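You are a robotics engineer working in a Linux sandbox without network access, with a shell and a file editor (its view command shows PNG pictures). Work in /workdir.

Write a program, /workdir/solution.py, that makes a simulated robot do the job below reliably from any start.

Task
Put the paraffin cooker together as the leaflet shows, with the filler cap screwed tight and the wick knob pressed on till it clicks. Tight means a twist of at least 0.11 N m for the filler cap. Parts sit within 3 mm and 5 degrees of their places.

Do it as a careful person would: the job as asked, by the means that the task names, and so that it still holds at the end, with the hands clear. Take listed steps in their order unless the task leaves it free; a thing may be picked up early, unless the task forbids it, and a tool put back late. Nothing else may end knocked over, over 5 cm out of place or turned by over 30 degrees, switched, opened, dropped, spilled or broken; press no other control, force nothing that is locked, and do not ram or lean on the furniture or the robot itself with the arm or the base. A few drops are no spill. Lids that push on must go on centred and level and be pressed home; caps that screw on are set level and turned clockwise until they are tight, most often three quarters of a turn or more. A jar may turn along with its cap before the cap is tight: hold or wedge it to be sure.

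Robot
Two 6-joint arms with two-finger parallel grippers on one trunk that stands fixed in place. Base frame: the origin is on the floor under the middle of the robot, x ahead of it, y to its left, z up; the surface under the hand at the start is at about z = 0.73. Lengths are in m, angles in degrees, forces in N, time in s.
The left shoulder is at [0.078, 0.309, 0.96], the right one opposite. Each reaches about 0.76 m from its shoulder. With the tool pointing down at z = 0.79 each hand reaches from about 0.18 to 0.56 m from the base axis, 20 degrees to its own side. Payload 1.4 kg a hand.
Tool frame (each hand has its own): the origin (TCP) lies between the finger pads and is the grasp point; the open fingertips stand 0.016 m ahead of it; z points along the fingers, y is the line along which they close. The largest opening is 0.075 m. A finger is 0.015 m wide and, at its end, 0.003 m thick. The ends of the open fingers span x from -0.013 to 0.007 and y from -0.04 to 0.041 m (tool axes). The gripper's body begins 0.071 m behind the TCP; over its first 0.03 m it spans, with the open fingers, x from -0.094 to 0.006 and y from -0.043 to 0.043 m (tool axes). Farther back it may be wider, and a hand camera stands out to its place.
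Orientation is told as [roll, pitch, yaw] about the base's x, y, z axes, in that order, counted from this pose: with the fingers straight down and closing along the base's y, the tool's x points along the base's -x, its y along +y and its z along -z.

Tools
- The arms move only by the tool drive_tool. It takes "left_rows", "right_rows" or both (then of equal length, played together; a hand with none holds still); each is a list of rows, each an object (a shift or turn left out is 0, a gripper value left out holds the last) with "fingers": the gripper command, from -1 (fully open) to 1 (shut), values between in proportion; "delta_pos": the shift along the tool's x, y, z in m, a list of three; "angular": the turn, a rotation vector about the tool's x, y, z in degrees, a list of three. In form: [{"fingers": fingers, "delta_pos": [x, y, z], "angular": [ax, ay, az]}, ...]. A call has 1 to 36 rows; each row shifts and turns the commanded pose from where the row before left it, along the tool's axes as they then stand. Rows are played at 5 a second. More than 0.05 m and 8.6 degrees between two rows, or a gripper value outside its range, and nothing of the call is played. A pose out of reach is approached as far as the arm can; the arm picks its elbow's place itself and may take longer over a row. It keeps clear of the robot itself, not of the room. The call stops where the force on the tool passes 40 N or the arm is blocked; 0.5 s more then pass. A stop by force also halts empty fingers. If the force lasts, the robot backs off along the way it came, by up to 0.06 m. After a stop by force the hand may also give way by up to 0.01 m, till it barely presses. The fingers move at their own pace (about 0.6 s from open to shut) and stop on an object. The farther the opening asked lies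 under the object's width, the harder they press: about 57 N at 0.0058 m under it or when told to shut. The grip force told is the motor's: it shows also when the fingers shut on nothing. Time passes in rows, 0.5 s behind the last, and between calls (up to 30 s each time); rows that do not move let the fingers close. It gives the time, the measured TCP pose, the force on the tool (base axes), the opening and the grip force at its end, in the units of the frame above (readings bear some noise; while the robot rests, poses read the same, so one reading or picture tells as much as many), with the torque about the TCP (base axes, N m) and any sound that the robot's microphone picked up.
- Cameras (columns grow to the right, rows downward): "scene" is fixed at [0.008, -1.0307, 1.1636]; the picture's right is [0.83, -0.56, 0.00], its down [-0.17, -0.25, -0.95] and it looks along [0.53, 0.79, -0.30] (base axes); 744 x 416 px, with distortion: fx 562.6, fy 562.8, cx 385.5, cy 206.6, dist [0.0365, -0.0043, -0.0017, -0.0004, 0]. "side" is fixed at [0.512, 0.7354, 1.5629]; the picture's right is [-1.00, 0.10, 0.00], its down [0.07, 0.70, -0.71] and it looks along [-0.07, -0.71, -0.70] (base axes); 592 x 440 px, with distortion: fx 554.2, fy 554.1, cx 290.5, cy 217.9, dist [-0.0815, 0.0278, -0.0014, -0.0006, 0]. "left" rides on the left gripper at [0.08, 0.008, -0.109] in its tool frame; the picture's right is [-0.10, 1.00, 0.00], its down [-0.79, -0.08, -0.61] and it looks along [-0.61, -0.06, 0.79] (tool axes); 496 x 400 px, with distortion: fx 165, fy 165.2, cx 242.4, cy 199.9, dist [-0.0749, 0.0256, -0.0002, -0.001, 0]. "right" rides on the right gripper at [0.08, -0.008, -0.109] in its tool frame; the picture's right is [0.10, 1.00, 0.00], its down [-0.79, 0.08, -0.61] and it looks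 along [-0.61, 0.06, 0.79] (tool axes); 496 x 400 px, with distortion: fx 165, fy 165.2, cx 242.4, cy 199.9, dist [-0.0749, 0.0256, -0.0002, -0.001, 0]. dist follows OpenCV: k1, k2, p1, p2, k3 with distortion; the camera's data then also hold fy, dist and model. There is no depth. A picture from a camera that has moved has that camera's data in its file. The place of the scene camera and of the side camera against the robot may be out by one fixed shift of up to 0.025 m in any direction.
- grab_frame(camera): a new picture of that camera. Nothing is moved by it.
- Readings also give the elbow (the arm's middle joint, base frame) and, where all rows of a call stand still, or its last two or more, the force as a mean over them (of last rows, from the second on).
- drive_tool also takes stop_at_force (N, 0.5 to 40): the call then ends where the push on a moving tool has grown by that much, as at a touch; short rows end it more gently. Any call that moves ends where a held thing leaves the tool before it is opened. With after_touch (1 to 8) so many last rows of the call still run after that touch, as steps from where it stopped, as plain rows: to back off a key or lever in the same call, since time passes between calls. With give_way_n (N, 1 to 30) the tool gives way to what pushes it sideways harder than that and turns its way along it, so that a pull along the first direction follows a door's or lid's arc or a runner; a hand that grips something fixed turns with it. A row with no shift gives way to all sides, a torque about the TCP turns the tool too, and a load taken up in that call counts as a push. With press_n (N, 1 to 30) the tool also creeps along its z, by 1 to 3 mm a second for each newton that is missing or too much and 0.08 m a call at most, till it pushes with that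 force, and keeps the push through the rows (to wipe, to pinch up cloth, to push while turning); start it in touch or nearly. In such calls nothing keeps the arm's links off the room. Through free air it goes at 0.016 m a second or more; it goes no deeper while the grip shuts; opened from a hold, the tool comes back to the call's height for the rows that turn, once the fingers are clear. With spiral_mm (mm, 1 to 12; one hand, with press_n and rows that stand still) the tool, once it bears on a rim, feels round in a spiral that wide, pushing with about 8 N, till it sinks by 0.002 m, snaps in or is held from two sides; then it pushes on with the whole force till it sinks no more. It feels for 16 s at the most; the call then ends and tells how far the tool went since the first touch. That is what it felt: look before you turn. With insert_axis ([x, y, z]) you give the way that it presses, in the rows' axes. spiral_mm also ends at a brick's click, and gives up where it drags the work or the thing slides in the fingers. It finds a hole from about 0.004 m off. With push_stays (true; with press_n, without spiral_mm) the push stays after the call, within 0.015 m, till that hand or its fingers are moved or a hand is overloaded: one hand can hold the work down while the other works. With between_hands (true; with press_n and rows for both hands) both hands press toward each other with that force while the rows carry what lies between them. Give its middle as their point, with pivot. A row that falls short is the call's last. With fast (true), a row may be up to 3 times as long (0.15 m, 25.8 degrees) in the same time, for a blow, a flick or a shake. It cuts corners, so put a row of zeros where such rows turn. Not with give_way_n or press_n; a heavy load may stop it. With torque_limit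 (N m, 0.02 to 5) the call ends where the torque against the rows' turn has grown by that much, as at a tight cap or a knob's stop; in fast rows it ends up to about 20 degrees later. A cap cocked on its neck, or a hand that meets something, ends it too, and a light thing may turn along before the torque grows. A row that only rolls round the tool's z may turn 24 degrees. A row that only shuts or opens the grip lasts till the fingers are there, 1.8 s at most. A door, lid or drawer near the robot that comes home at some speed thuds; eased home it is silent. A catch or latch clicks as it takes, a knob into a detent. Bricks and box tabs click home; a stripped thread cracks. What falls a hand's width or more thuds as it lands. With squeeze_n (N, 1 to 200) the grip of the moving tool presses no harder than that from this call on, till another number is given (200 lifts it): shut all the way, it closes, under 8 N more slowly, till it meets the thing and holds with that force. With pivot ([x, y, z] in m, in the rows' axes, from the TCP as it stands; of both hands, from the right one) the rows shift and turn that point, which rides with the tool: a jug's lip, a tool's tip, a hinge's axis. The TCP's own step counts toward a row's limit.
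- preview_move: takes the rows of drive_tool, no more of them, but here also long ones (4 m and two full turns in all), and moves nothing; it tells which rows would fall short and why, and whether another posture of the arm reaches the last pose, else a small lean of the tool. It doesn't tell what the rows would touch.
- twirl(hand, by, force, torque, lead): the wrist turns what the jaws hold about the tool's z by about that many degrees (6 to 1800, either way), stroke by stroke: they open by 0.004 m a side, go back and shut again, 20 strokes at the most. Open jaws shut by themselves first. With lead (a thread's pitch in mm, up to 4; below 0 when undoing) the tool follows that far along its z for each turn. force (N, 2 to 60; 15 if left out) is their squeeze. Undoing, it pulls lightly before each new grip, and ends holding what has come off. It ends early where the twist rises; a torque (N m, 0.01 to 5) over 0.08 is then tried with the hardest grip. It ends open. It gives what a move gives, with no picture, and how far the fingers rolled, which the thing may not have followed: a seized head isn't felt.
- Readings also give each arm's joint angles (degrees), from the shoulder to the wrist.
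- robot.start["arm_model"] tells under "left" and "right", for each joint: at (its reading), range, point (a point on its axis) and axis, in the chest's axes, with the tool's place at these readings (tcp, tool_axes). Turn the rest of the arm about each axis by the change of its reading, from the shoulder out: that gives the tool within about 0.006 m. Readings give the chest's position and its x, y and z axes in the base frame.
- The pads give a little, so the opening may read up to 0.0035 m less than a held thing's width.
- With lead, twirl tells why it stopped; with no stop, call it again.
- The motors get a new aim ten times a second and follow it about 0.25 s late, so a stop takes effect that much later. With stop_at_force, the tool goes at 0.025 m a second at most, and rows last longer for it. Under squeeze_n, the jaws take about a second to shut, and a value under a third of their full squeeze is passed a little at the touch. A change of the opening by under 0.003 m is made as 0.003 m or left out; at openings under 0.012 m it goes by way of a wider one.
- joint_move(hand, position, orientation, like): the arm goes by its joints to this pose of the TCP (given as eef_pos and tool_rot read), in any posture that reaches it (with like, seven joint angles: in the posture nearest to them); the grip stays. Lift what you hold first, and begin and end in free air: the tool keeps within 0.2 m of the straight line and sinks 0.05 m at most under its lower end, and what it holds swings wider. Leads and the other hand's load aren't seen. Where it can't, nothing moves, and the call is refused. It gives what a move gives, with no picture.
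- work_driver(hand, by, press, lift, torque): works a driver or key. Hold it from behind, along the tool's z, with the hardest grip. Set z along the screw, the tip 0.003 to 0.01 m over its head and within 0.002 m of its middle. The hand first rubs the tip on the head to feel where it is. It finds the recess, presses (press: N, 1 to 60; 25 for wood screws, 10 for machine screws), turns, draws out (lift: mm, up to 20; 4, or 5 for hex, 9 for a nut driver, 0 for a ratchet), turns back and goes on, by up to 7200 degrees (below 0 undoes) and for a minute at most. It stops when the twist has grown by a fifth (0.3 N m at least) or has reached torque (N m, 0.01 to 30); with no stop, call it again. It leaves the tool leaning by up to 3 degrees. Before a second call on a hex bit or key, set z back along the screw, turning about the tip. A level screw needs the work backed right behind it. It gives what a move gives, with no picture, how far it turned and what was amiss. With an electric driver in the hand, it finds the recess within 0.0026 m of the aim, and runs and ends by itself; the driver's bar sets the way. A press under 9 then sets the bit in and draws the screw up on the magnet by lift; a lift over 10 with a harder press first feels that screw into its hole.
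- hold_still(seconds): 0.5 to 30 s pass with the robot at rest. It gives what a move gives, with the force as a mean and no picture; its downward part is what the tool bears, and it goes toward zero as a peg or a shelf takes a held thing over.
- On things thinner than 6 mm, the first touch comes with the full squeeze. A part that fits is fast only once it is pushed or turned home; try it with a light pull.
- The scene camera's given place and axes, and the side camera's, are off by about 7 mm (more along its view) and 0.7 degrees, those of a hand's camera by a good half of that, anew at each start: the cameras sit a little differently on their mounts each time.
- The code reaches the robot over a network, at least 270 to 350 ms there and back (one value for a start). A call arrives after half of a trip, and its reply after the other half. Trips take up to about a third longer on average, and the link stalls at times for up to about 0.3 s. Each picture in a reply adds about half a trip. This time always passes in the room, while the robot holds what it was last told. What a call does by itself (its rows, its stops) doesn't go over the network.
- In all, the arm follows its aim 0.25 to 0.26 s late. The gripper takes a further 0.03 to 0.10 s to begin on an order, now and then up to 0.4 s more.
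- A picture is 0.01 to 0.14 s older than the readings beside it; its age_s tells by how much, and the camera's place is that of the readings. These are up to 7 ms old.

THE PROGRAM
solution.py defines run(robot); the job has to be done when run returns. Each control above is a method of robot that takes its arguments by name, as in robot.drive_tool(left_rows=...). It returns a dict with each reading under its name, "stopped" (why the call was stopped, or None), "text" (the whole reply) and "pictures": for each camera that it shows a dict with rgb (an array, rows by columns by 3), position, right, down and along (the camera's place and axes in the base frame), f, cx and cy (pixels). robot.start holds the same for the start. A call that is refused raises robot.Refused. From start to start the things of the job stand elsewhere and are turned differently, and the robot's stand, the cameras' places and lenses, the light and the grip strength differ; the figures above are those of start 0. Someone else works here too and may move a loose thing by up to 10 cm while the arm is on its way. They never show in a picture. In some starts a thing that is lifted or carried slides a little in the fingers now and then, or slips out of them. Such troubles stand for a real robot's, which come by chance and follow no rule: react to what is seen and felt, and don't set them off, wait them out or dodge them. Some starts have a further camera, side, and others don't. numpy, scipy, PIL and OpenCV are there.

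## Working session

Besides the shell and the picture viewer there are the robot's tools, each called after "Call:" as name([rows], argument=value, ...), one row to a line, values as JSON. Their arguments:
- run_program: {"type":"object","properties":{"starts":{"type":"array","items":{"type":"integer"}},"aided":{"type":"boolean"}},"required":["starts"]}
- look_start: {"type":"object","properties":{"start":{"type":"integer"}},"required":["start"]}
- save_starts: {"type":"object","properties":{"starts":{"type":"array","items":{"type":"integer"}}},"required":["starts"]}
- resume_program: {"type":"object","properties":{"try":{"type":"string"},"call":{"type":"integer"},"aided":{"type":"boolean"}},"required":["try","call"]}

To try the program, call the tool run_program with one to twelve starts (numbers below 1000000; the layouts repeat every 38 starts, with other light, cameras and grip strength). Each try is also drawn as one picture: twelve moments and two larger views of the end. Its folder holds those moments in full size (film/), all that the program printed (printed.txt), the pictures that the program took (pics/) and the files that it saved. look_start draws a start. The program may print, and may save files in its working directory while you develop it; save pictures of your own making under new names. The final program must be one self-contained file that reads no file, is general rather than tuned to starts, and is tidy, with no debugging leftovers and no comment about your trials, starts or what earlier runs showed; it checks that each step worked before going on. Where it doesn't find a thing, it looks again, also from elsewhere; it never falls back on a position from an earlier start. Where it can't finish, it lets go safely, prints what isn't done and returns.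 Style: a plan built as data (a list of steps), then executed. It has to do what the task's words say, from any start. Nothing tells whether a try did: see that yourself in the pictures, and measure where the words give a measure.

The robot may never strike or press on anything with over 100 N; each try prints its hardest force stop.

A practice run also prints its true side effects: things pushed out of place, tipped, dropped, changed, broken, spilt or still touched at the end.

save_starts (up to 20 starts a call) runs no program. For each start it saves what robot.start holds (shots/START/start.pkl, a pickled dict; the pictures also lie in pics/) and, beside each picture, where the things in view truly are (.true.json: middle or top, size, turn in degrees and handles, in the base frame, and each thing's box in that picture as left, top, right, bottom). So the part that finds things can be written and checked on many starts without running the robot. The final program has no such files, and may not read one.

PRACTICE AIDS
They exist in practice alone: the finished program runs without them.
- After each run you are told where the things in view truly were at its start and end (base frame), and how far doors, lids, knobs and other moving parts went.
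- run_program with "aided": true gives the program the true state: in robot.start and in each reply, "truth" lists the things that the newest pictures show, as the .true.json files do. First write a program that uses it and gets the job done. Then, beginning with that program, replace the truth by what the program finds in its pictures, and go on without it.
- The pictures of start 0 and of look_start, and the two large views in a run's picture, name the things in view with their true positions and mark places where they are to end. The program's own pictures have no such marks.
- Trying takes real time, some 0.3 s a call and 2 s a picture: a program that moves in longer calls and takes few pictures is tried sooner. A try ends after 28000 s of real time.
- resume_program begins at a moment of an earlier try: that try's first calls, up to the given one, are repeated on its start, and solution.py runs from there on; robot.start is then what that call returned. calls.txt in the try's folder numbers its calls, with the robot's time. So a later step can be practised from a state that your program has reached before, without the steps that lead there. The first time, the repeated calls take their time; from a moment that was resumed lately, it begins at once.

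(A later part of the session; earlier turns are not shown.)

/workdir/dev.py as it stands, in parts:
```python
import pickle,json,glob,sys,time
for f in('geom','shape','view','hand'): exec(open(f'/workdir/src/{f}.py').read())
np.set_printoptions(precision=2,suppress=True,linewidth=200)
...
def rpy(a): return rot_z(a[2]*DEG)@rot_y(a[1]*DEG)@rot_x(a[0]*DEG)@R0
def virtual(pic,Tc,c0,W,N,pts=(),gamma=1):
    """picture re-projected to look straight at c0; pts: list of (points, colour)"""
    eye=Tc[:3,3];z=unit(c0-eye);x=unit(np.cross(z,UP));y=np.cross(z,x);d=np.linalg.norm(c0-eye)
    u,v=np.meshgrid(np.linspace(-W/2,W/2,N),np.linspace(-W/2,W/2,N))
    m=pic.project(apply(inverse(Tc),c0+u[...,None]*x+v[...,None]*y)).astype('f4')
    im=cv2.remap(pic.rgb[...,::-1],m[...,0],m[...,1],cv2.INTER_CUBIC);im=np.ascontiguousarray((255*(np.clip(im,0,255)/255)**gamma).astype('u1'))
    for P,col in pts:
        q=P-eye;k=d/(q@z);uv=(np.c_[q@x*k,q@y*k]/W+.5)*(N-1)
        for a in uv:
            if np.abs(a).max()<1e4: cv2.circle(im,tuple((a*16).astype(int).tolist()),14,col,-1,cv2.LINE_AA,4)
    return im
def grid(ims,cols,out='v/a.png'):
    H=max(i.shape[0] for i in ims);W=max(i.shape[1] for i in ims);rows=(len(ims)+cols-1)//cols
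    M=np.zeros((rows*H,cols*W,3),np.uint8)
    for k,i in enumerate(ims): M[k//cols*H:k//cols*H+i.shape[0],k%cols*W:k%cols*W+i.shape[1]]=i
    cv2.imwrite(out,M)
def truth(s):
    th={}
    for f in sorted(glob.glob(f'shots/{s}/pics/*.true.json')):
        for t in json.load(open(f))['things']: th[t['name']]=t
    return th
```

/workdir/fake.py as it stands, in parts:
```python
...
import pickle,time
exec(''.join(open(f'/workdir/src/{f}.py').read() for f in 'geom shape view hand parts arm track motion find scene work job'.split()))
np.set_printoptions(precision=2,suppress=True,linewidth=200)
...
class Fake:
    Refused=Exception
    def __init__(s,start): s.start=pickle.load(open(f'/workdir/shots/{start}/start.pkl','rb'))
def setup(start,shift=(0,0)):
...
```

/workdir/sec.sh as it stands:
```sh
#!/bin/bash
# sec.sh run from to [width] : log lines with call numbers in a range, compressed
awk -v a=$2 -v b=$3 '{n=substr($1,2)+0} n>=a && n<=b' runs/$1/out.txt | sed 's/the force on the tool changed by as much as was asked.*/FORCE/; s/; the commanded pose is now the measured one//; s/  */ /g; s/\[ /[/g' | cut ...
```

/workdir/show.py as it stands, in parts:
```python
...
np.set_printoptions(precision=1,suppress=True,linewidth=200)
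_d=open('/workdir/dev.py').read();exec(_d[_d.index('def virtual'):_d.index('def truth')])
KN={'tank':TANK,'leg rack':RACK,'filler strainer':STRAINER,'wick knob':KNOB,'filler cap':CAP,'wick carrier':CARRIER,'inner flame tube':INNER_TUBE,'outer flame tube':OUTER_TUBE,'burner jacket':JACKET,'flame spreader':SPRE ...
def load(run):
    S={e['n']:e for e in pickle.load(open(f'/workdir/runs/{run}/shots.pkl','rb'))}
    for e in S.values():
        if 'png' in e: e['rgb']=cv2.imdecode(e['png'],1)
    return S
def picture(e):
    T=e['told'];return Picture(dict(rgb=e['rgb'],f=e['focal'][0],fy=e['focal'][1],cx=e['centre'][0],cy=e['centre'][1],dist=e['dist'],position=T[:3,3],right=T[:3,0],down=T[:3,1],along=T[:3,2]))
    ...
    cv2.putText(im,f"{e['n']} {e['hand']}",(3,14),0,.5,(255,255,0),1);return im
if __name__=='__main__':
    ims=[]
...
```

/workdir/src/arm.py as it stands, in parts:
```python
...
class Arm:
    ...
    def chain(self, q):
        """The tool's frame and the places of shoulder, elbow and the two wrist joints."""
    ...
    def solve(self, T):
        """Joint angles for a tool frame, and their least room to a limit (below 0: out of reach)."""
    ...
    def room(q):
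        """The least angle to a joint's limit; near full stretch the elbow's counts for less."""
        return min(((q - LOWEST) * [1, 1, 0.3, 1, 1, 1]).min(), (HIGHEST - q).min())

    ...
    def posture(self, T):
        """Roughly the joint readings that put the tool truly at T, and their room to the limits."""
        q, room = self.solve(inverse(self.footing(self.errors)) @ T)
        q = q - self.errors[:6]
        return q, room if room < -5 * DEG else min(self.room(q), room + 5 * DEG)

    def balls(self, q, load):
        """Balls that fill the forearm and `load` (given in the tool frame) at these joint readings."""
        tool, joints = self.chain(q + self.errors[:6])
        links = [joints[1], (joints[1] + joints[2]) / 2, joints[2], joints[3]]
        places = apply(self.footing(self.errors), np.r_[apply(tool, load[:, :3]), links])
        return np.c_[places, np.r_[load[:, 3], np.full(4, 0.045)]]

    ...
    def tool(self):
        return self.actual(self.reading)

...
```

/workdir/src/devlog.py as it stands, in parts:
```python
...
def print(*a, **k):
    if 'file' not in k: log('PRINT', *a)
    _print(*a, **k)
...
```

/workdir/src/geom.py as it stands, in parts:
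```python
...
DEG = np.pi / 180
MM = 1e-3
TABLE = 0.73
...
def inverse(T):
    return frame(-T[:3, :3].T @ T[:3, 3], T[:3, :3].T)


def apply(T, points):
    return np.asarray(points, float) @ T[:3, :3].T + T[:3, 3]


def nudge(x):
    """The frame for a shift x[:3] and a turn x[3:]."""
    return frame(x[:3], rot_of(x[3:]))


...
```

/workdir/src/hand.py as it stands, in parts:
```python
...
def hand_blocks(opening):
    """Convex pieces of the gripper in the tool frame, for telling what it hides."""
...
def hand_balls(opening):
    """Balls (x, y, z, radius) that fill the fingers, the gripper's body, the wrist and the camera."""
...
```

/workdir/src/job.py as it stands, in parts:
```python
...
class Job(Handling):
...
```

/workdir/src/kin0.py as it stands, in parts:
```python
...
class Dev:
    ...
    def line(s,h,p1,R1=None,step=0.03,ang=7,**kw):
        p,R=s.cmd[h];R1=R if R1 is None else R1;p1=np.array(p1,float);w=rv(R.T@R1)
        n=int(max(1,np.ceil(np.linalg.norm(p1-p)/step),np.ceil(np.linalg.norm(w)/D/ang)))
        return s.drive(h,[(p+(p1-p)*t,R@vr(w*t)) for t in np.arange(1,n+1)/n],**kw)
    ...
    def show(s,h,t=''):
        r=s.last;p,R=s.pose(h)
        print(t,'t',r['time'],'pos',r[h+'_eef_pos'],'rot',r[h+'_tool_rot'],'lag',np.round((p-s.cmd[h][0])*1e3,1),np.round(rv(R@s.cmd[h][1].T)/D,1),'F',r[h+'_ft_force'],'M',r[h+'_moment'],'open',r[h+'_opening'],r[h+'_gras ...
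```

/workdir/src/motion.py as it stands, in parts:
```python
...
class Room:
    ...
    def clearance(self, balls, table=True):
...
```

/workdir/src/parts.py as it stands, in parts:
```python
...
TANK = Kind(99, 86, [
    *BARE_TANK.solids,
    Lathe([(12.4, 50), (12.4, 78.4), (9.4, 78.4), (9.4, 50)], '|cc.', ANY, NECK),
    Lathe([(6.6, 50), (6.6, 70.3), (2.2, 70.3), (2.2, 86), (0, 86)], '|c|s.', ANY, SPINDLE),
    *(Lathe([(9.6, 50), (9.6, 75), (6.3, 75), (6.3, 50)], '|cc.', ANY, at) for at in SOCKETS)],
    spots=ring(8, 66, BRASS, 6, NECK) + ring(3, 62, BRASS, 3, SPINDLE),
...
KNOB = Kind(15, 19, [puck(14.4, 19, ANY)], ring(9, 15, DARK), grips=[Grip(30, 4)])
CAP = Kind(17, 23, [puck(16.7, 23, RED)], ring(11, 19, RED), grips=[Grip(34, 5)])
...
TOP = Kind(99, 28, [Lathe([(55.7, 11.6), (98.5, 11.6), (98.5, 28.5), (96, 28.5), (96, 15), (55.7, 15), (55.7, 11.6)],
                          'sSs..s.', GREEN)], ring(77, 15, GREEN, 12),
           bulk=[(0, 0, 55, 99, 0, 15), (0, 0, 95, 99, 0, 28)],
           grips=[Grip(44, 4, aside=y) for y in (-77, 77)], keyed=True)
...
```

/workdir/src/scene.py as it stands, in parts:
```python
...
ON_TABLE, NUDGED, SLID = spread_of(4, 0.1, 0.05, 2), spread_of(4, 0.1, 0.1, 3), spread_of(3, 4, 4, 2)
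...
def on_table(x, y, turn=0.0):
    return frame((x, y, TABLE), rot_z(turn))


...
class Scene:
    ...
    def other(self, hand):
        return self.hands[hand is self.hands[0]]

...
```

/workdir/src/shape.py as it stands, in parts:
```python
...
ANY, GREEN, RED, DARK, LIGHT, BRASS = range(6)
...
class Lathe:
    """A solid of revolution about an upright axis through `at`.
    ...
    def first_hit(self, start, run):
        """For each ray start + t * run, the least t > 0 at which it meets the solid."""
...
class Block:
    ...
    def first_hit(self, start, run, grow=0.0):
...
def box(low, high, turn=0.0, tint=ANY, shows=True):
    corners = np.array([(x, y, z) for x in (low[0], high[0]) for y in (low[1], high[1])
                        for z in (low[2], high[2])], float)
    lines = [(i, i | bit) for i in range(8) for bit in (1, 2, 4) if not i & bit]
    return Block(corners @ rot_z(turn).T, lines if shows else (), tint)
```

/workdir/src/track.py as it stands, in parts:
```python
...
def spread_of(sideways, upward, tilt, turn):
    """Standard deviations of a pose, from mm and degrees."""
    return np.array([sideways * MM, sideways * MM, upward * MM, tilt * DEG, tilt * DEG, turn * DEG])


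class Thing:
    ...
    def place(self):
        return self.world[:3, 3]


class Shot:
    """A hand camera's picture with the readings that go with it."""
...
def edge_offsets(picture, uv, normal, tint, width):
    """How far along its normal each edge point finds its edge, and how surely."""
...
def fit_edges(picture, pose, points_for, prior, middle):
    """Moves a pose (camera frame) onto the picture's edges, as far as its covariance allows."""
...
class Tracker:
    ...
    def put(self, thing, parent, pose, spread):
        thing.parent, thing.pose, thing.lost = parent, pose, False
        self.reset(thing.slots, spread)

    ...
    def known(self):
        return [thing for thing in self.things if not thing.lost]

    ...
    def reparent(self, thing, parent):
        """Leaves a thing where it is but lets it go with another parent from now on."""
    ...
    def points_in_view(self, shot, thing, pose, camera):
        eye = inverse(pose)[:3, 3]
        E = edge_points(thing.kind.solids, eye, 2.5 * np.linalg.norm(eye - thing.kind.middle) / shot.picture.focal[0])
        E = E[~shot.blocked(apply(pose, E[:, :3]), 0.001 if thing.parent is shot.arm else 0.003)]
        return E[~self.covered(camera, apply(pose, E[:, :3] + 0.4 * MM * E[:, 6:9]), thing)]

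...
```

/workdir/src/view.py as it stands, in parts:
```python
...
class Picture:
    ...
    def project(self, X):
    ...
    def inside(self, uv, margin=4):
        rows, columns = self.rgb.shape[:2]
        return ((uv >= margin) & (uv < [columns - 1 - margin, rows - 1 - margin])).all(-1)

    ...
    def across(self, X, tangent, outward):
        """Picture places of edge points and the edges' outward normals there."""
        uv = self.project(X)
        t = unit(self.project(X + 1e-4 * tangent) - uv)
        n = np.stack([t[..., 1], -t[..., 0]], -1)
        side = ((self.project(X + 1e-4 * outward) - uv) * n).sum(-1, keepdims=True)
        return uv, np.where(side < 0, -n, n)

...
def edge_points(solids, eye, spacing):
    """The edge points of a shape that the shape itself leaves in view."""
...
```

View /workdir/v/a.png

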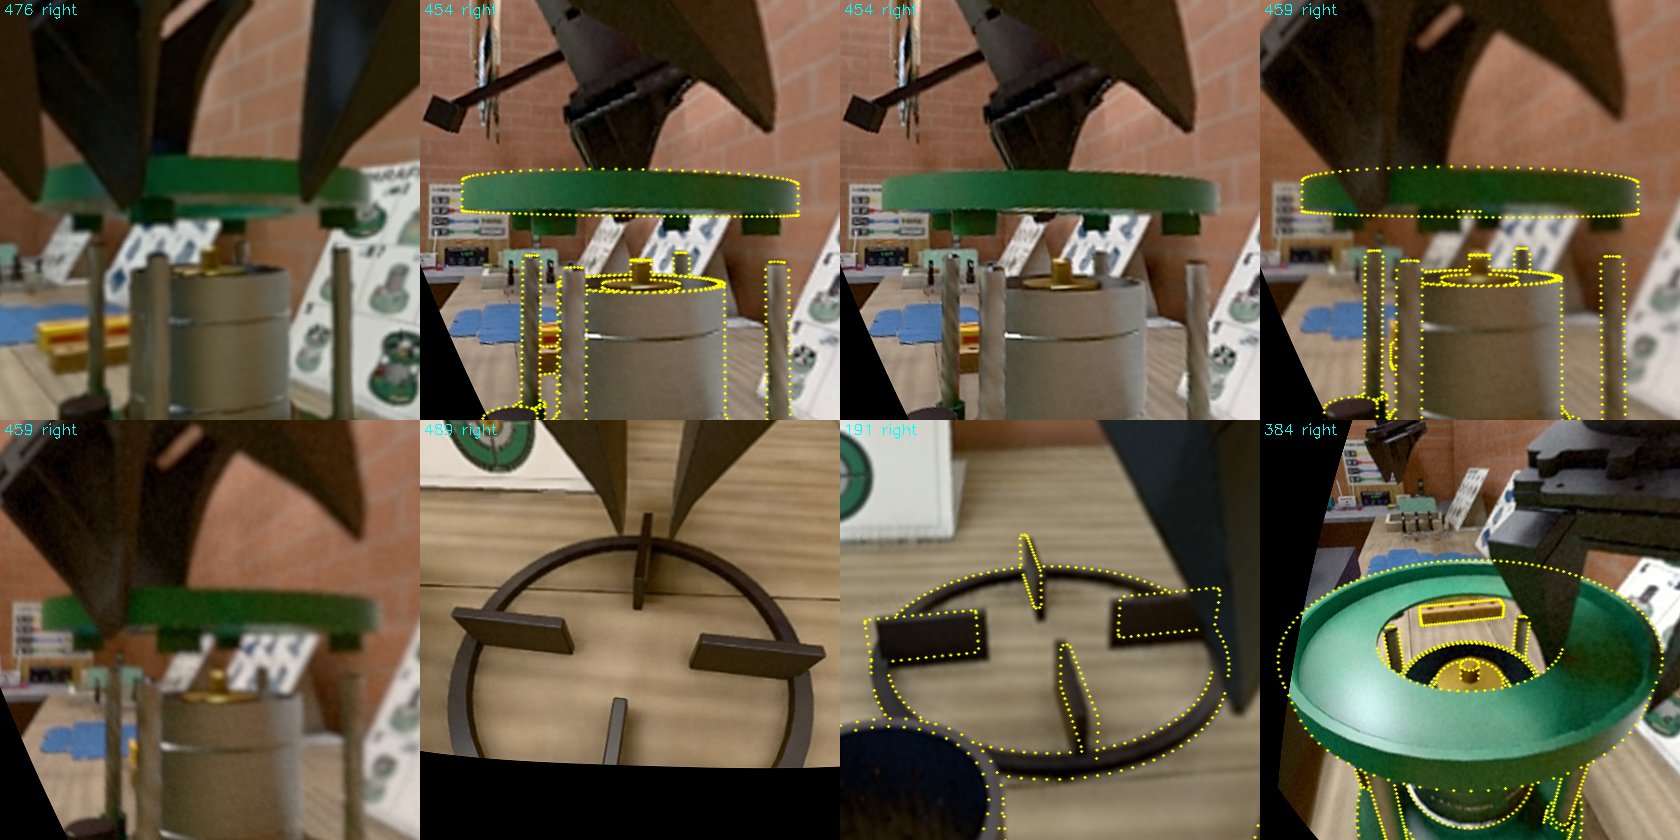

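```bash
cd /workdir; export OMP_NUM_THREADS=1 OPENBLAS_NUM_THREADS=1; cat > fitshape.py <<'E'
import sys
exec(open('show.py').read().split("if __name__")[0])
def samples(runs,name,far=.27,onground=True,maxn=24):
    out=[]
    for run in runs:
        for e in load(run).values():
            W=e['things'].get(name)
            if W is None or (onground and abs(W[2,3]-TABLE)>.002): continue
            T=inverse(e['cam'])@W;c=apply(T,KN[name].middle);p=picture(e)
            if np.linalg.norm(c)<far and p.inside(p.project(c),40) and c[2]>0: out.append((e,p,T,hand_blocks(e['opening']),run))
    return out[::len(out)//maxn+1]
def score(S,solids,name,spread=(1.5,1,.3,1.5),show=None):
    q=[]
    for e,p,T,blocks,run in S:
        def pf(T):
            eye=inverse(T)[:3,3];E=edge_points(solids,eye,3*np.linalg.norm(eye)/165);X=apply(T,E[:,:3])
            ok=p.inside(p.project(X),5)&(X[:,2]>.42*np.linalg.norm(X,axis=1));P=apply(e['eye'],X)
            for b in blocks: ok&=~(b.first_hit(P,e['eye'][:3,3]-P,.002)<1)
            return E[ok]
        f=fit_edges(p,T,pf,np.diag(spread_of(*spread)**2),KN[name].middle);T2=T@nudge(f.shift);E=pf(T2)
        uv,nm=p.across(apply(T2,E[:,:3]),E[:,3:6]@T2[:3,:3].T,E[:,6:9]@T2[:3,:3].T);off,w=edge_offsets(p,uv,nm,E[:,9].astype(int),.8)
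        q.append((w*np.exp(-off**2/.5)).mean())
        if show is not None: show.append(virtual(p,e['cam'],apply(e['cam']@T2,KN[name].middle),KN[name].radius*2.3,420,[(apply(e['cam']@T2,E[:,:3]),(0,255,255))],.7))
    return np.mean(q)
def descend(S,make,P,name,steps=(2,1,.5)):
    best=score(S,make(**P),name);print('start',best,flush=True)
    for st in steps:
        for k in P:
            for sg in (1,-1):
                while True:
                    Q={**P,k:P[k]+sg*st*(.5 if k=='t' else 1)}
                    try: v=score(S,make(**Q),name)
                    except Exception: break
                    if v<=best: break
                    best,P=v,Q
        print(st,round(best,3),P,flush=True)
    return P
if __name__=='__main__':
    S=samples(['010_start36','010_start2','010_start7','010_start6','010_start8'],'pot stand',.24,maxn=10);print(len(S))
    def make(r0,r1,z0,z1,t,ri,ro,h): return [Lathe([(ri,0),(ro,0),(ro,h),(ri,h),(ri,0)],'ssss.',DARK),*(box((r0,-t,z0),(r1,t,z1),k*np.pi/2,DARK) for k in range(4))]
    P=descend(S,make,dict(r0=33,r1=88,z0=4,z1=30,t=2,ri=84.5,ro=92.5,h=7),'pot stand')
    ims=[];score(S[:8],make(**P),'pot stand',show=ims);grid(ims,4)
E
time python3 fitshape.py
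```

```text
6
start 0.3782737264520219
2 0.435 {'r0': 31, 'r1': 86, 'z0': 4, 'z1': 30, 't': 3.0, 'ri': 84.5, 'ro': 92.5, 'h': 9}
1 0.59 {'r0': 33, 'r1': 87, 'z0': 2, 'z1': 31, 't': 3.0, 'ri': 85.5, 'ro': 92.5, 'h': 9}
0.5 0.612 {'r0': 33, 'r1': 87, 'z0': 2, 'z1': 30.5, 't': 3.0, 'ri': 85.0, 'ro': 92.5, 'h': 8.5}
real	0m23.686s
user	0m23.030s
sys	0m0.599s
```

View /workdir/v/a.png

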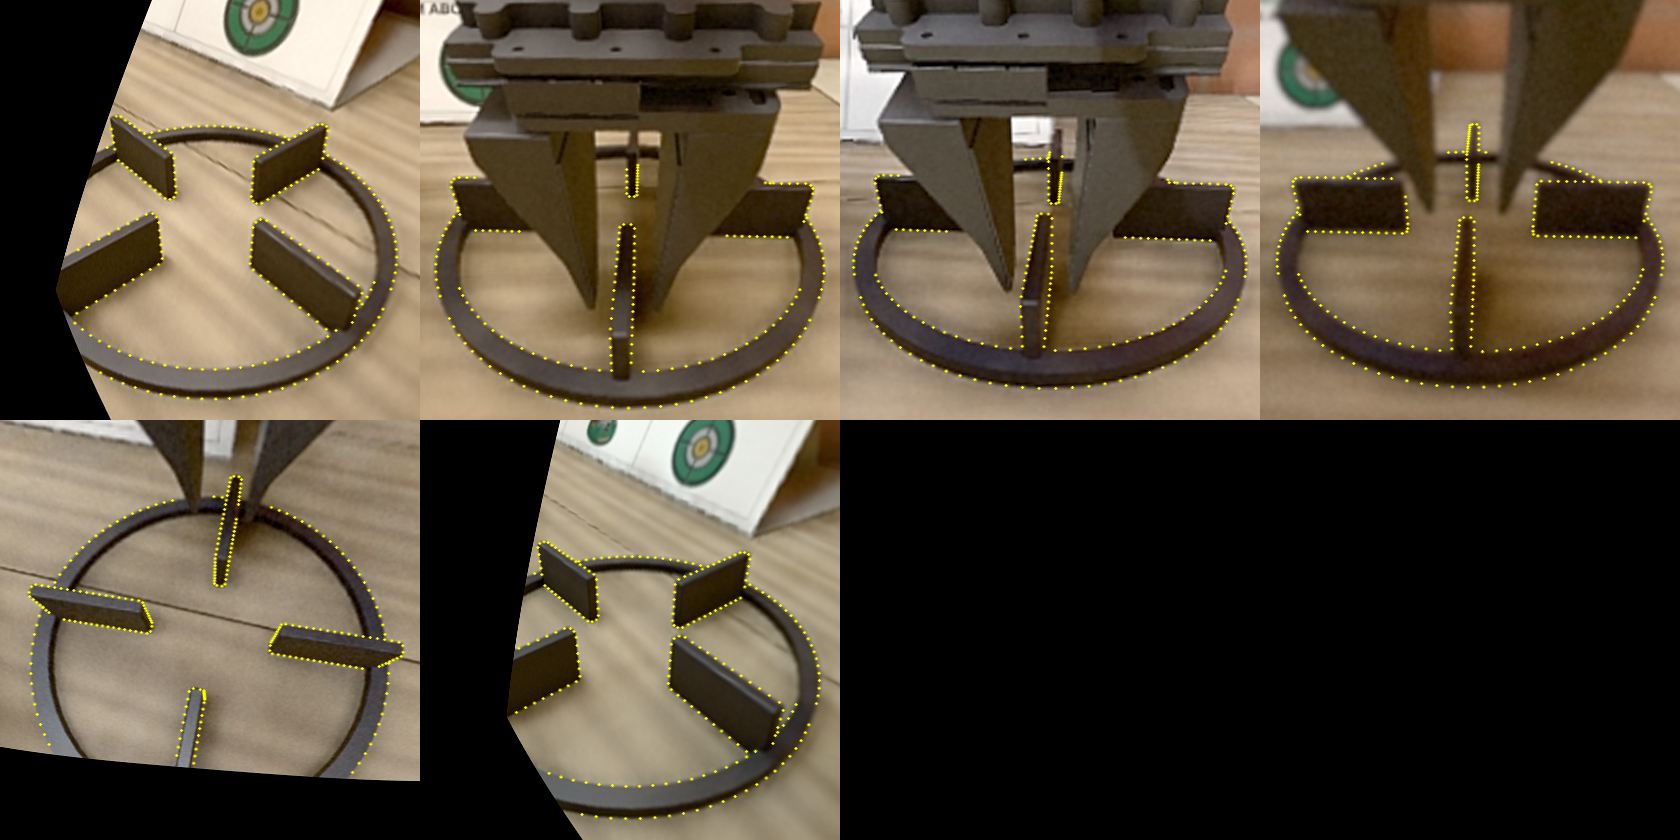

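```bash
cd /workdir; export OMP_NUM_THREADS=1 OPENBLAS_NUM_THREADS=1; grep -h "taken.*stand\|taken.*top" runs/010*/out.txt | cut -c1-140; cat > t21.py <<'E'
exec(open('fitshape.py').read().split("if __name__=='__main__'")[0].replace("exec(open('show.py').read().split(\"if __name__\")[0])","")) if False else None
import sys
src=open('fitshape.py').read();exec(src[:src.rindex("if __name__")])
R=['010_start36','010_start2','010_start7','010_start6','010_start8']
S=samples(R,'cooker top',.2,onground=False,maxn=22);print(len(S))
def make(ri,z0,z1,ro,h,rl,ro2): return [Lathe([(ri,z0),(ro,z0),(ro2,h),(rl,h),(rl,z1),(ri,z1),(ri,z0)],'sSs..s.',GREEN)]
P=descend(S,make,dict(ri=55.7,z0=11.6,z1=15,ro=98.5,h=28.5,rl=96,ro2=98.5),'cooker top',(1,.5))
ims=[];score(S[::2][:12],make(**P),'cooker top',show=ims);grid(ims,4)
E
time python3 t21.py
```

```text
[449]  taken [  8.  -77.   21.1] lag [-0.4  1.3 -0.1] F [-0.2 -0.8 -2.1] Mz 0.01 open 42.1 top[-4,2,12]/1
[476]  taken [-45.8  -0.   43.4] lag [-0.5 -0.2  1.2] F [ 0.  -0.2 -3.5] Mz 0.02 open 5.9 stand[-4,2,13]/0
[420]  taken [  7.5 -77.   20.4] lag [1.3 1.2 0.7] F [ 2.1  0.5 -4. ] Mz 0.00 open 42.5 top[-6,1,12]/-1
[445]  taken [  5.  -77.1  20.6] lag [0.5 0.1 0.8] F [ 1.  -0.6 -2.8] Mz -0.07 open 42.5 top[-7,0,12]/-0
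[468]  taken [ 10.2 -76.9  20.2] lag [ 0.3  1.  -1.2] F [ 0.5 -0.3 -3.5] Mz -0.03 open 42.2 top[-7,2,10]/1
[516]  taken [-52.2   0.   34.3] lag [-0.4 -0.5  0.2] F [-0.8  0.4 -4.2] Mz 0.01 open 5.6 stand[-9,-3,12]/-0
[358]  taken [  6.8 -77.   21. ] lag [0.7 1.7 1. ] F [ 0.8 -0.7 -4.2] Mz 0.04 open 41.7 top[2,-3,13]/1
[382]  taken [ 4.4 76.9 21.5] lag [-0.6 -1.8 -0.4] F [ 0.   0.3 -3.7] Mz 0.01 open 42.0 top[0,-5,11]/1
[417]  taken [51.7  0.  16.7] lag [-0.2  0.   0.3] F [ 0.3  0.9 -4.2] Mz 0.03 open 5.9 stand[-6,-6,12]/-1
[436]  taken [  7.  -76.9  21.5] lag [-0.7  1.3 -0.5] F [ 2.4 -0.2 -2.4] Mz -0.03 open 42.5 top[-3,0,11]/-4
[454]  taken [ 9.6 76.9 19.8] lag [-1.9 -0.5 -1.1] F [ 0.  -0.4 -3.8] Mz 0.00 open 42.1 top[-4,0,10]/-16
[482]  taken [-39.5   0.   50.1] lag [-1.   0.4  0.4] F [ 1.7  0.  -5. ] Mz -0.04 open 5.7 stand[-2,0,12]/0
[471]  taken [ 8.6 77.  19.9] lag [-1.8 -1.1 -0.3] F [-2.2  0.4 -2.3] Mz 0.01 open 42.5 top[-6,0,11]/-4
22
start 0.5031827411684473
1 0.505 {'ri': 55.7, 'z0': 11.6, 'z1': 15, 'ro': 98.5, 'h': 27.5, 'rl': 96, 'ro2': 98.5}
0.5 0.512 {'ri': 55.7, 'z0': 11.6, 'z1': 15, 'ro': 98.5, 'h': 28.0, 'rl': 96, 'ro2': 99.0}
real	0m24.804s
user	0m24.264s
sys	0m0.556s
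```

View /workdir/v/a.png

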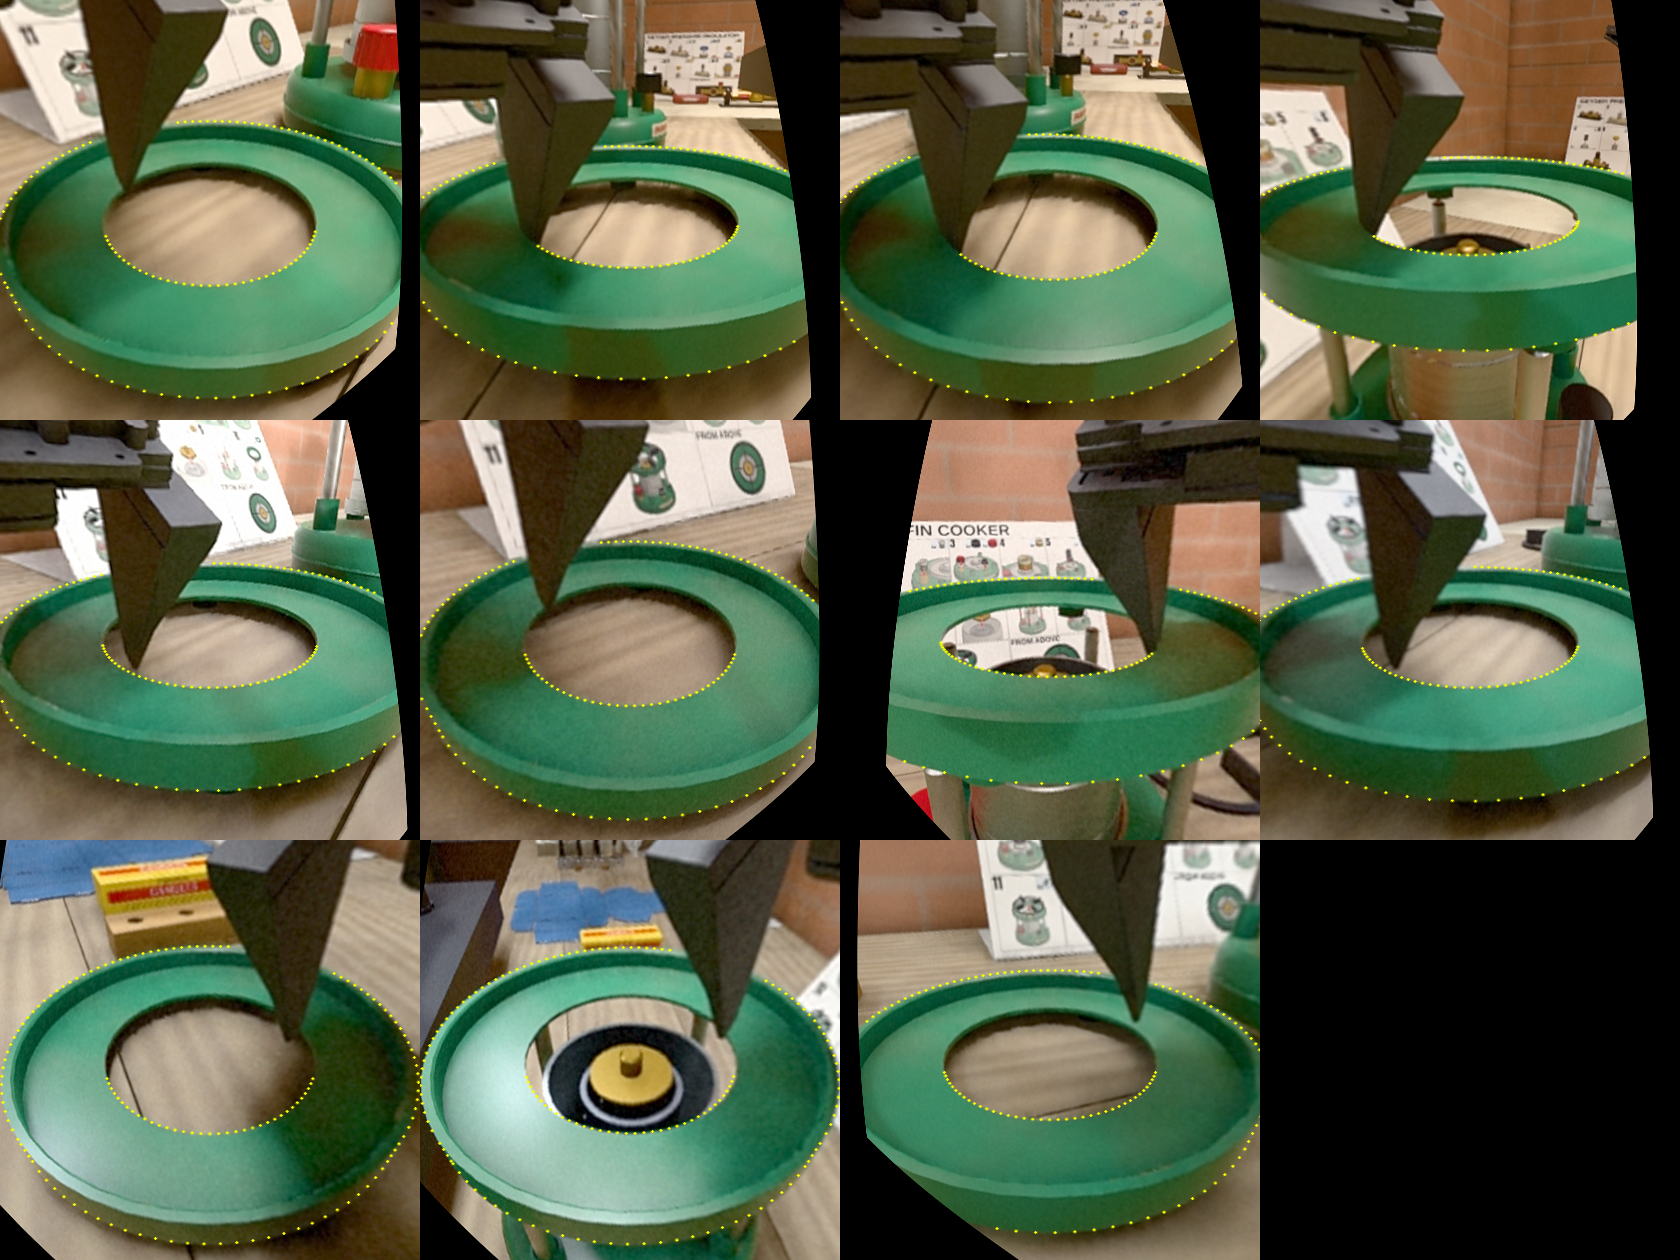

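```bash
cd /workdir; grep -B1 -A5 "PRINT" runs/010_start7/out.txt | sed 's/  */ /g' | cut -c1-170; ./sec.sh 010_start36 420 436; python3 - <<'E'
import pickle,numpy as np
S={e['n']:e for e in pickle.load(open('runs/010_start8/shots.pkl','rb'))}
for n in (467,473,476):
    print(n,[t for t in S[n]['truth'] if 'top' in t['name']], S[n]['things'].get('cooker top',np.eye(4))[:3,2:].round(3).T.tolist())
E
```

```text
[57] touch z 36.8 lag [0. 0. 0.] F [ 1.9 -0.5 1.1] Mz 0.02 open 0.0
[63] PRINT put in wick knob: the wick knob is not where it was; trying again
[63] LOOK FOR wick knob
[63] look 63 left knob:45/0.32/3.4 knob~:45/0.37/3.2 top:23/0.71/2.1
[69] found [0.7 0.3 0.7] knob[0,-2,0]
[69] bring_nearer wick knob
[69] drag wick knob [0.7 0.3 0.7]
--
[113] take filler cap left lean 10 yaw 0 cost 2.6
[116] PRINT put in filler cap: the filler cap is not where it was; trying again
[116] LOOK FOR filler cap
[116] look 116 left cap:57/0.00/0.0 cap~:57/0.00/0.0 carri:87/0.72/0.7 top:15/0.45/0.2
[123] found [0.4 0.2 0.7] cap[-1,0,0]
[123] take filler cap left lean 20 yaw 345 cost 2.5
[123] look 123 left cap:28/0.72/0.1 cap:27/0.72/0.4 cap:22/0.71/0.7
--
[437] SAYS heard: thud | stopped in row 10 (left hand): the held thing left the tool; the commanded pose is now the measured one
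[437] PRINT put in cooker top: the cooker top slipped out of the fingers; trying again
[437] LOOK FOR cooker top
[444] found [0.5 0.3 0.7] top[-2,1,0]/-16
[444] take cooker top left lean 35 yaw 315 cost 3.4
[444] look 444 left top:73/0.72/0.7 top:144/0.64/1.8 top:137/0.66/1.2
[447] look 447 left top:123/0.68/2.1 top~:123/0.68/0.6 tank:77/0.61/0.7
[420] taken [7.5 -77. 20.4] lag [1.3 1.2 0.7] F [2.1 0.5 -4. ] Mz 0.00 open 42.5 top[-6,1,12]/-1
[420] set_down tank [0. 0. 0.]
[422] look 422 left tank:122/0.56/0.8 tank~:120/0.57/0.3 top:106/0.57/1.0 top~:115/0.46/1.4
[423] PRINT put in cooker top: the right hand finds no clear way; trying again
[423] set_down None [280. 150. 0.]
[425] look 425 left top:106/0.62/0.6 top~:106/0.62/0.1
[427] lower True [-98.9 204.3 5.5] tilt [-0.1 0.3] yaw -29 lag [0.2 -0.5 0.1] F [0.5 0.1 -3. ] Mz 0.00 open 42.5
[428] look 428 left top:106/0.61/0.2 top~:106/0.61/0.0
[430] SAYS stopped in row 4 (left hand): FORCE
[430] touch [-98.5 204.9 0.1] tilt [0.2 -0. ] yaw -29 lag [0. 0. 0.] F [-0.5 1.4 4.5] Mz -0.04 open 42.5
[430] let_go [-98.5 204.9 0.1] tilt [0.2 -0. ] yaw -29 lag [0. 0. 0.] F [-0.5 1.4 4.5] Mz -0.04 open 42.5
[433] take cooker top right lean 28 yaw 90 cost 3.2
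[435] PRINT put in cooker top: the right hand finds no clear way; trying again
[435] take cooker top left lean 20 yaw 345 cost 3.2
467 [{'name': 'cooker top', 'centre': [0.446, 0.197, 0.744], 'size': [0.198, 0.198, 0.028], 'yaw': -86.0, 'tilt': 0, 'foot_top_z': [0.73, 0.758]}] [[0.0, 0.0, 1.0], [0.442, 0.198, 0.73]]
473 [{'name': 'cooker top', 'centre': [0.437, -0.041, 0.928], 'size': [0.198, 0.198, 0.028], 'yaw': -93.0, 'tilt': 3, 'foot_top_z': [0.907, 0.949]}] [[0.034, 0.048, 0.998], [0.432, -0.039, 0.915]]
476 [{'name': 'cooker top', 'centre': [0.437, -0.041, 0.928], 'size': [0.198, 0.198, 0.028], 'yaw': -93.0, 'tilt': 3, 'foot_top_z': [0.907, 0.949]}] [[0.0, 0.0, 1.0], [0.0, 0.0, 0.0]]
```

```bash
cd /workdir; ./sec.sh 010_start7 50 92; grep "wick knob" -A0 runs/010_start7/out.txt >/dev/null; python3 - <<'E'
import pickle,numpy as np
S={e['n']:e for e in pickle.load(open('runs/010_start7/shots.pkl','rb'))}
for n,e in S.items():
    if 50<n<92: print(n,[t['centre'] for t in e['truth'] if 'knob' in t['name']], e['things'].get('wick knob',np.eye(4))[:2,3].round(3))
E
cat > rebuild.py <<'E'
"""Rebuilds a Job from a logged shot."""
import pickle,time,sys
exec(''.join(open(f'/workdir/src/{f}.py').read() for f in 'geom shape view hand parts arm track motion find scene work job'.split()))
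np.set_printoptions(precision=2,suppress=True,linewidth=200)
_d=open('/workdir/dev.py').read();exec(_d[_d.index('def virtual'):_d.index('def truth')])
class Fake:
    Refused=Exception
    def __init__(s,start): s.start=pickle.load(open(f'/workdir/shots/{start}/start.pkl','rb'))
def data(e):
    T=e['told'];return dict(rgb=cv2.imdecode(e['png'],1),f=e['focal'][0],fy=e['focal'][1],cx=e['centre'][0],cy=e['centre'][1],dist=e['dist'],position=T[:3,3],right=T[:3,0],down=T[:3,1],along=T[:3,2])
def shots_of(run): return {e['n']:e for e in pickle.load(open(f'/workdir/runs/{run}/shots.pkl','rb'))}
def rebuild(S,n,held=None,parked=True,spread=(.6,.1,.05,.5)):
    job=Job(Fake(0));e=S[n];H={h.name:h for h in job.hands};job.tracker.cov*=.01
    for x in S.values():
        if x['n']<=n:
            h=H[x['hand']];h.errors=x['errors'].copy();h.mount=inverse(x['reading'])@x['told'];h.opening=x['opening'];h.reading=h.command=h.seen_at=x['reading']
    hand=H[e['hand']];o=job.other(hand)
    if parked: o.reading=o.command=o.chain(o.rest_joints)[0]
    T={t.name:t for t in job.tracker.things}
    for name,W in e['things'].items(): job.tracker.put(T[name],None,W,spread_of(*spread))
    job.table=ConvexHull([W[:2,3] for k,W in next(x for x in S.values() if len(x['things'])>12)['things'].items() if 'leaflet' not in k and 'pack' not in k]).equations
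    if held:
        p=T[held];job.tracker.reparent(p,hand);hand.held=p;hand.grip=p.kind.grips[0]
    return job,hand,T
def shot_of(job,e):
    h={h.name:h for h in job.hands}[e['hand']];h.opening=e['opening'];return Shot(h,data(e))
def overlay(job,shot,thing,W,N=420):
    cam=shot.camera;E=job.tracker.points_in_view(shot,thing,inverse(cam)@thing.world,cam)
    return virtual(shot.picture,cam,apply(thing.world,thing.kind.middle),W,N,[(apply(thing.world,E[:,:3]),(0,255,255))],.8)
E
cat > t22.py <<'E'
exec(open('rebuild.py').read())
S=shots_of('010_start8');job,hand,T=rebuild(S,473,'cooker top');o=job.other(hand);o.errors=S[476]['errors'].copy();sh=shot_of(job,S[476]);ims=[overlay(job,sh,T['cooker top'],.26)]
S=shots_of('010_start7');job,hand,T=rebuild(S,63)
job.tracker.put(T['wick knob'],None,on_table(*[t['centre'][:2] for t in S[63]['truth'] if 'knob' in t['name']][0]),ON_TABLE);ims.append(overlay(job,shot_of(job,S[63]),T['wick knob'],.1))
grid(ims,2)
E
python3 t22.py
```

```text
[52] look 52 left tank:400/0.66/2.1 tank~:400/0.66/1.5 top:108/0.66/2.2
[52] TRUE filler strainer [0. 76.] 56 tilt 0 yaw -53.0 tank[-3,-1,0]/-0
[52] == put in wick knob t 125 real 358
[52] bring_nearer wick knob
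[52] drag wick knob [0.7 0.3 0.7]
[54] look 54 left knob:53/0.71/1.6 knob~:53/0.71/1.2
[57] SAYS stopped in row 4 (left hand): FORCE
[57] touch z 36.8 lag [0. 0. 0.] F [1.9 -0.5 1.1] Mz 0.02 open 0.0
[63] PRINT put in wick knob: the wick knob is not where it was; trying again
[63] LOOK FOR wick knob
[63] look 63 left knob:45/0.32/3.4 knob~:45/0.37/3.2 top:23/0.71/2.1
[69] found [0.7 0.3 0.7] knob[0,-2,0]
[69] bring_nearer wick knob
[69] drag wick knob [0.7 0.3 0.7]
[69] look 69 left knob:18/0.76/0.6
[71] look 71 left knob:53/0.72/2.2 knob~:53/0.72/0.9
[74] SAYS stopped in row 6 (left hand): FORCE
[74] touch z 35.4 lag [0. 0. 0.] F [-1.9 -0.2 0.6] Mz -0.01 open 0.0
[80] dragged [0.7 0.3 0.7] knob[-19,-3,0]
[80] take wick knob left lean 42 yaw 345 cost 3.9
[80] look 80 left knob:48/0.38/2.7 knob~:49/0.28/2.7 top:22/0.72/0.8
[83] look 83 left knob:53/0.19/2.0 knob~:50/0.72/4.1 top:26/0.44/0.7
[87] lower True z 21.6 lag [0. -0.2 1. ] F [-2.2 1.4 1.7] Mz 0.00 open 47.9
[88] look 88 left knob:58/0.68/2.9 knob~:58/0.69/0.5
[92] taken [12. -0. 17.7] lag [-11.3 0.6 -12.5] F [0.1 -0.4 -1.3] Mz -0.03 open 28.2 knob[-16,2,-1]
[92] set_down tank [-76.9 0. 0. ]
52 [[0.72, 0.305, 0.739]] [0.72  0.306]
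54 [[0.72, 0.305, 0.739]] [0.72  0.306]
63 [[0.72, 0.305, 0.739]] [0. 0.]
65 [[0.72, 0.305, 0.739]] [0. 0.]
67 [[0.72, 0.305, 0.739]] [0. 0.]
69 [[0.72, 0.305, 0.739]] [0.72  0.303]
71 [[0.72, 0.305, 0.739]] [0.72  0.305]
80 [[0.72, 0.305, 0.739]] [0.701 0.302]
83 [[0.72, 0.305, 0.739]] [0.718 0.306]
88 [[0.72, 0.305, 0.739]] [0.716 0.306]
```

View /workdir/v/a.png

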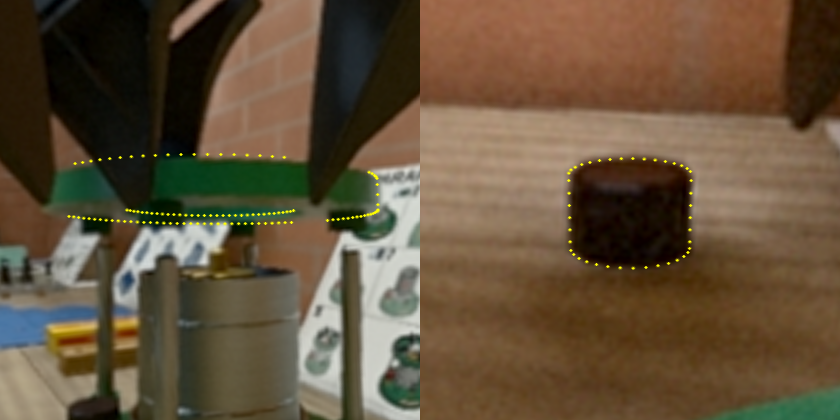

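```bash
cd /workdir; export OMP_NUM_THREADS=1 OPENBLAS_NUM_THREADS=1; cat > t23.py <<'E'
src=open('fake.py').read();exec(src[:src.index("if __name__")])
rows=[]
for s in range(38):
    job,P=setup(s)
    for name in ('wick knob','filler cap','wick carrier','filler strainer','flame spreader','inner flame tube'):
        p=P[name];d=[np.linalg.norm((p.place-h.base)[:2]) for h in job.hands];h=job.hands[np.argmin(d)]
        if min(d)>.6 or p.place[0]<.215:
            g=p.kind.grips[0];room=job.room(h,p,parked=True);best=[]
            for lean in np.arange(0,62,3)*DEG:
                for yaw in np.arange(0,360,5)*DEG if min(d)>.6 else ():
                    T=g.tool(p.place,yaw,lean);q,r=h.posture(T)
                    if r>-30*DEG:
                        c=room.clearance(h.balls(q,hand_balls(g.opening)))
                        if c>.002: best.append((round(r/DEG,1),round(q[2]/DEG),round(lean/DEG),round(yaw/DEG),round(c/MM)))
            print(s,name,p.place[:2],h.name,f'{min(d):.3f}',max(best) if best else '')
h=job.hands[0]
for lean in (35,42,48,51,54,62,70):
    out=[]
    for q2 in (30,22,14):
        for r in np.arange(.5,.8,.002):
            T=KNOB.grips[0].tool(np.r_[h.base[:2]+(r,0),TABLE],0,lean*DEG);q,_=h.solve(T)
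            if q[2]<q2*DEG+1e-6: out.append(round(r,3));break
    print(lean,out,'camera ball bottom',round((apply(T,(.087,0,-.118))[2]-.017-TABLE)/MM))
E
python3 t23.py; python3 -c "
import pickle;m=pickle.load(open('shots/0/start.pkl','rb'))['arm_model']['left'];print([(j['range'],j['at']) for j in m['joints']] if 'joints' in m else str(m)[:900])"
```

```text
3 flame spreader [ 0.65 -0.08] right 0.626 (np.float64(12.9), 65, 57, 60, 6)
5 wick knob [0.73 0.13] left 0.695 
6 wick carrier [0.21 0.12] left 0.231 
7 wick knob [0.72 0.3 ] left 0.660 (np.float64(8.4), 50, 48, 15, 2)
7 inner flame tube [ 0.64 -0.08] right 0.614 (np.float64(20.8), 91, 60, 25, 21)
10 wick knob [0.75 0.29] left 0.688 (np.float64(5.0), 39, 54, 340, 7)
14 wick knob [0.76 0.15] left 0.714 
15 filler cap [ 0.67 -0.12] right 0.634 
17 filler cap [0.66 0.35] left 0.601 (np.float64(5.0), 39, 30, 30, 4)
22 filler cap [0.78 0.28] left 0.723 
22 filler strainer [0.62 0.06] left 0.612 (np.float64(17.6), 81, 54, 315, 3)
24 wick knob [0.71 0.28] left 0.648 (np.float64(10.9), 58, 48, 10, 2)
25 filler strainer [0.7  0.12] left 0.660 (np.float64(15.2), 73, 60, 340, 7)
31 wick knob [0.69 0.24] left 0.637 (np.float64(10.9), 58, 45, 340, 3)
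34 wick knob [0.19 0.23] left 0.149 
37 wick knob [ 0.2 -0. ] right 0.330 
37 inner flame tube [ 0.21 -0.3 ] right 0.147 
35 [np.float64(0.638), np.float64(0.642), np.float64(0.644)] camera ball bottom 51
42 [np.float64(0.666), np.float64(0.668), np.float64(0.67)] camera ball bottom 33
48 [np.float64(0.686), np.float64(0.69), np.float64(0.692)] camera ball bottom 17
51 [np.float64(0.696), np.float64(0.7), np.float64(0.702)] camera ball bottom 9
54 [np.float64(0.706), np.float64(0.708), np.float64(0.71)] camera ball bottom 1
62 [np.float64(0.726), np.float64(0.73), np.float64(0.732)] camera ball bottom -21
70 [np.float64(0.74), np.float64(0.744), np.float64(0.746)] camera ball bottom -42
{'at': [-27.74, 5.59, 0.0, 101.88, 72.39, 90.48, -27.6], 'range': [[-148.0, 173.0], [-88.0, 118.0], [0.0, 0.0], [2.0, 175.0], [-88.0, 88.0], [2.0, 178.0], [-118.0, 118.0]], 'point': [[0.06, 0.3, -0.0409], [0.0777, 0.3093, 0.0], [0.0777, 0.3093, 0.0], [0.1005, 0.3213, 0.2627], [0.3233, 0.4384, 0.2464], [0.3584, 0.4569, 0.1725], [0.3234, 0.4388, 0.1371]], 'axis': [[0.0, 0.0, -1.0], [-0.4654, 0.8851, 0.0], [0.0, 0.0, 0.0], [-0.4654, 0.8851, 0.0], [-0.4654, 0.8851, 0.0], [0.8851, 0.4654, 0.0024], [0.0018, -0.0086, 1.0]], 'slides': [False, False, False, False, False, False, False], 'tcp': [0.2791, 0.4398, 0.0062], 'tool_axes': [[-1.0, -0.0025, 0.0018], [-0.0024, 1.0, 0.0086], [-0.0018, 0.0086, -1.0]]}
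```

```bash
cd /workdir; export OMP_NUM_THREADS=1 OPENBLAS_NUM_THREADS=1; cat > plan.py <<'E'
import sys
src=open('fake.py').read();exec(src[:src.index("if __name__")])
def draw(job,label):
    im=np.full((420,560,3),255,np.uint8);f=lambda p:(int((.62-p[1])*420),int((.98-p[0])*420+10))
    for t in job.tracker.known():
        for row in t.kind.bulk:
            c=apply(t.world,row[:3])
            if row[6]<0: cv2.polylines(im,[np.array([f(apply(t.world,row[:3]+row[3:6]*[a,b,0])) for a,b in ((1,1),(1,-1),(-1,-1),(-1,1))])],True,(150,150,150))
            else: cv2.circle(im,f(c),int((row[3]+row[6])*420),{KNOB:(0,0,0),CAP:(0,0,255),TANK:(0,150,0),TOP:(0,200,0)}.get(t.kind,(200,100,0)),-1 if t.kind in (KNOB,CAP) else 1)
    cv2.line(im,f((.163,.48)),f((.163,-.48)),(0,0,0))
    for h in job.hands: cv2.circle(im,f(h.base),int(.69*420),(200,200,255));cv2.circle(im,f(h.base),4,(0,0,0))
    cv2.putText(im,label,(5,20),0,.7,(0,0,0),2);return im
if __name__=='__main__':
    ims=[draw(setup(int(s))[0],s) for s in sys.argv[1:]];ims+=[ims[0]*0]*(-len(ims)%3)
    cv2.imwrite('v/a.png',np.vstack([np.hstack(ims[i:i+3]) for i in range(0,len(ims),3)]))
E
python3 plan.py 5 10 14 15 17 22 34 37 4
```

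```text
(no output)
```

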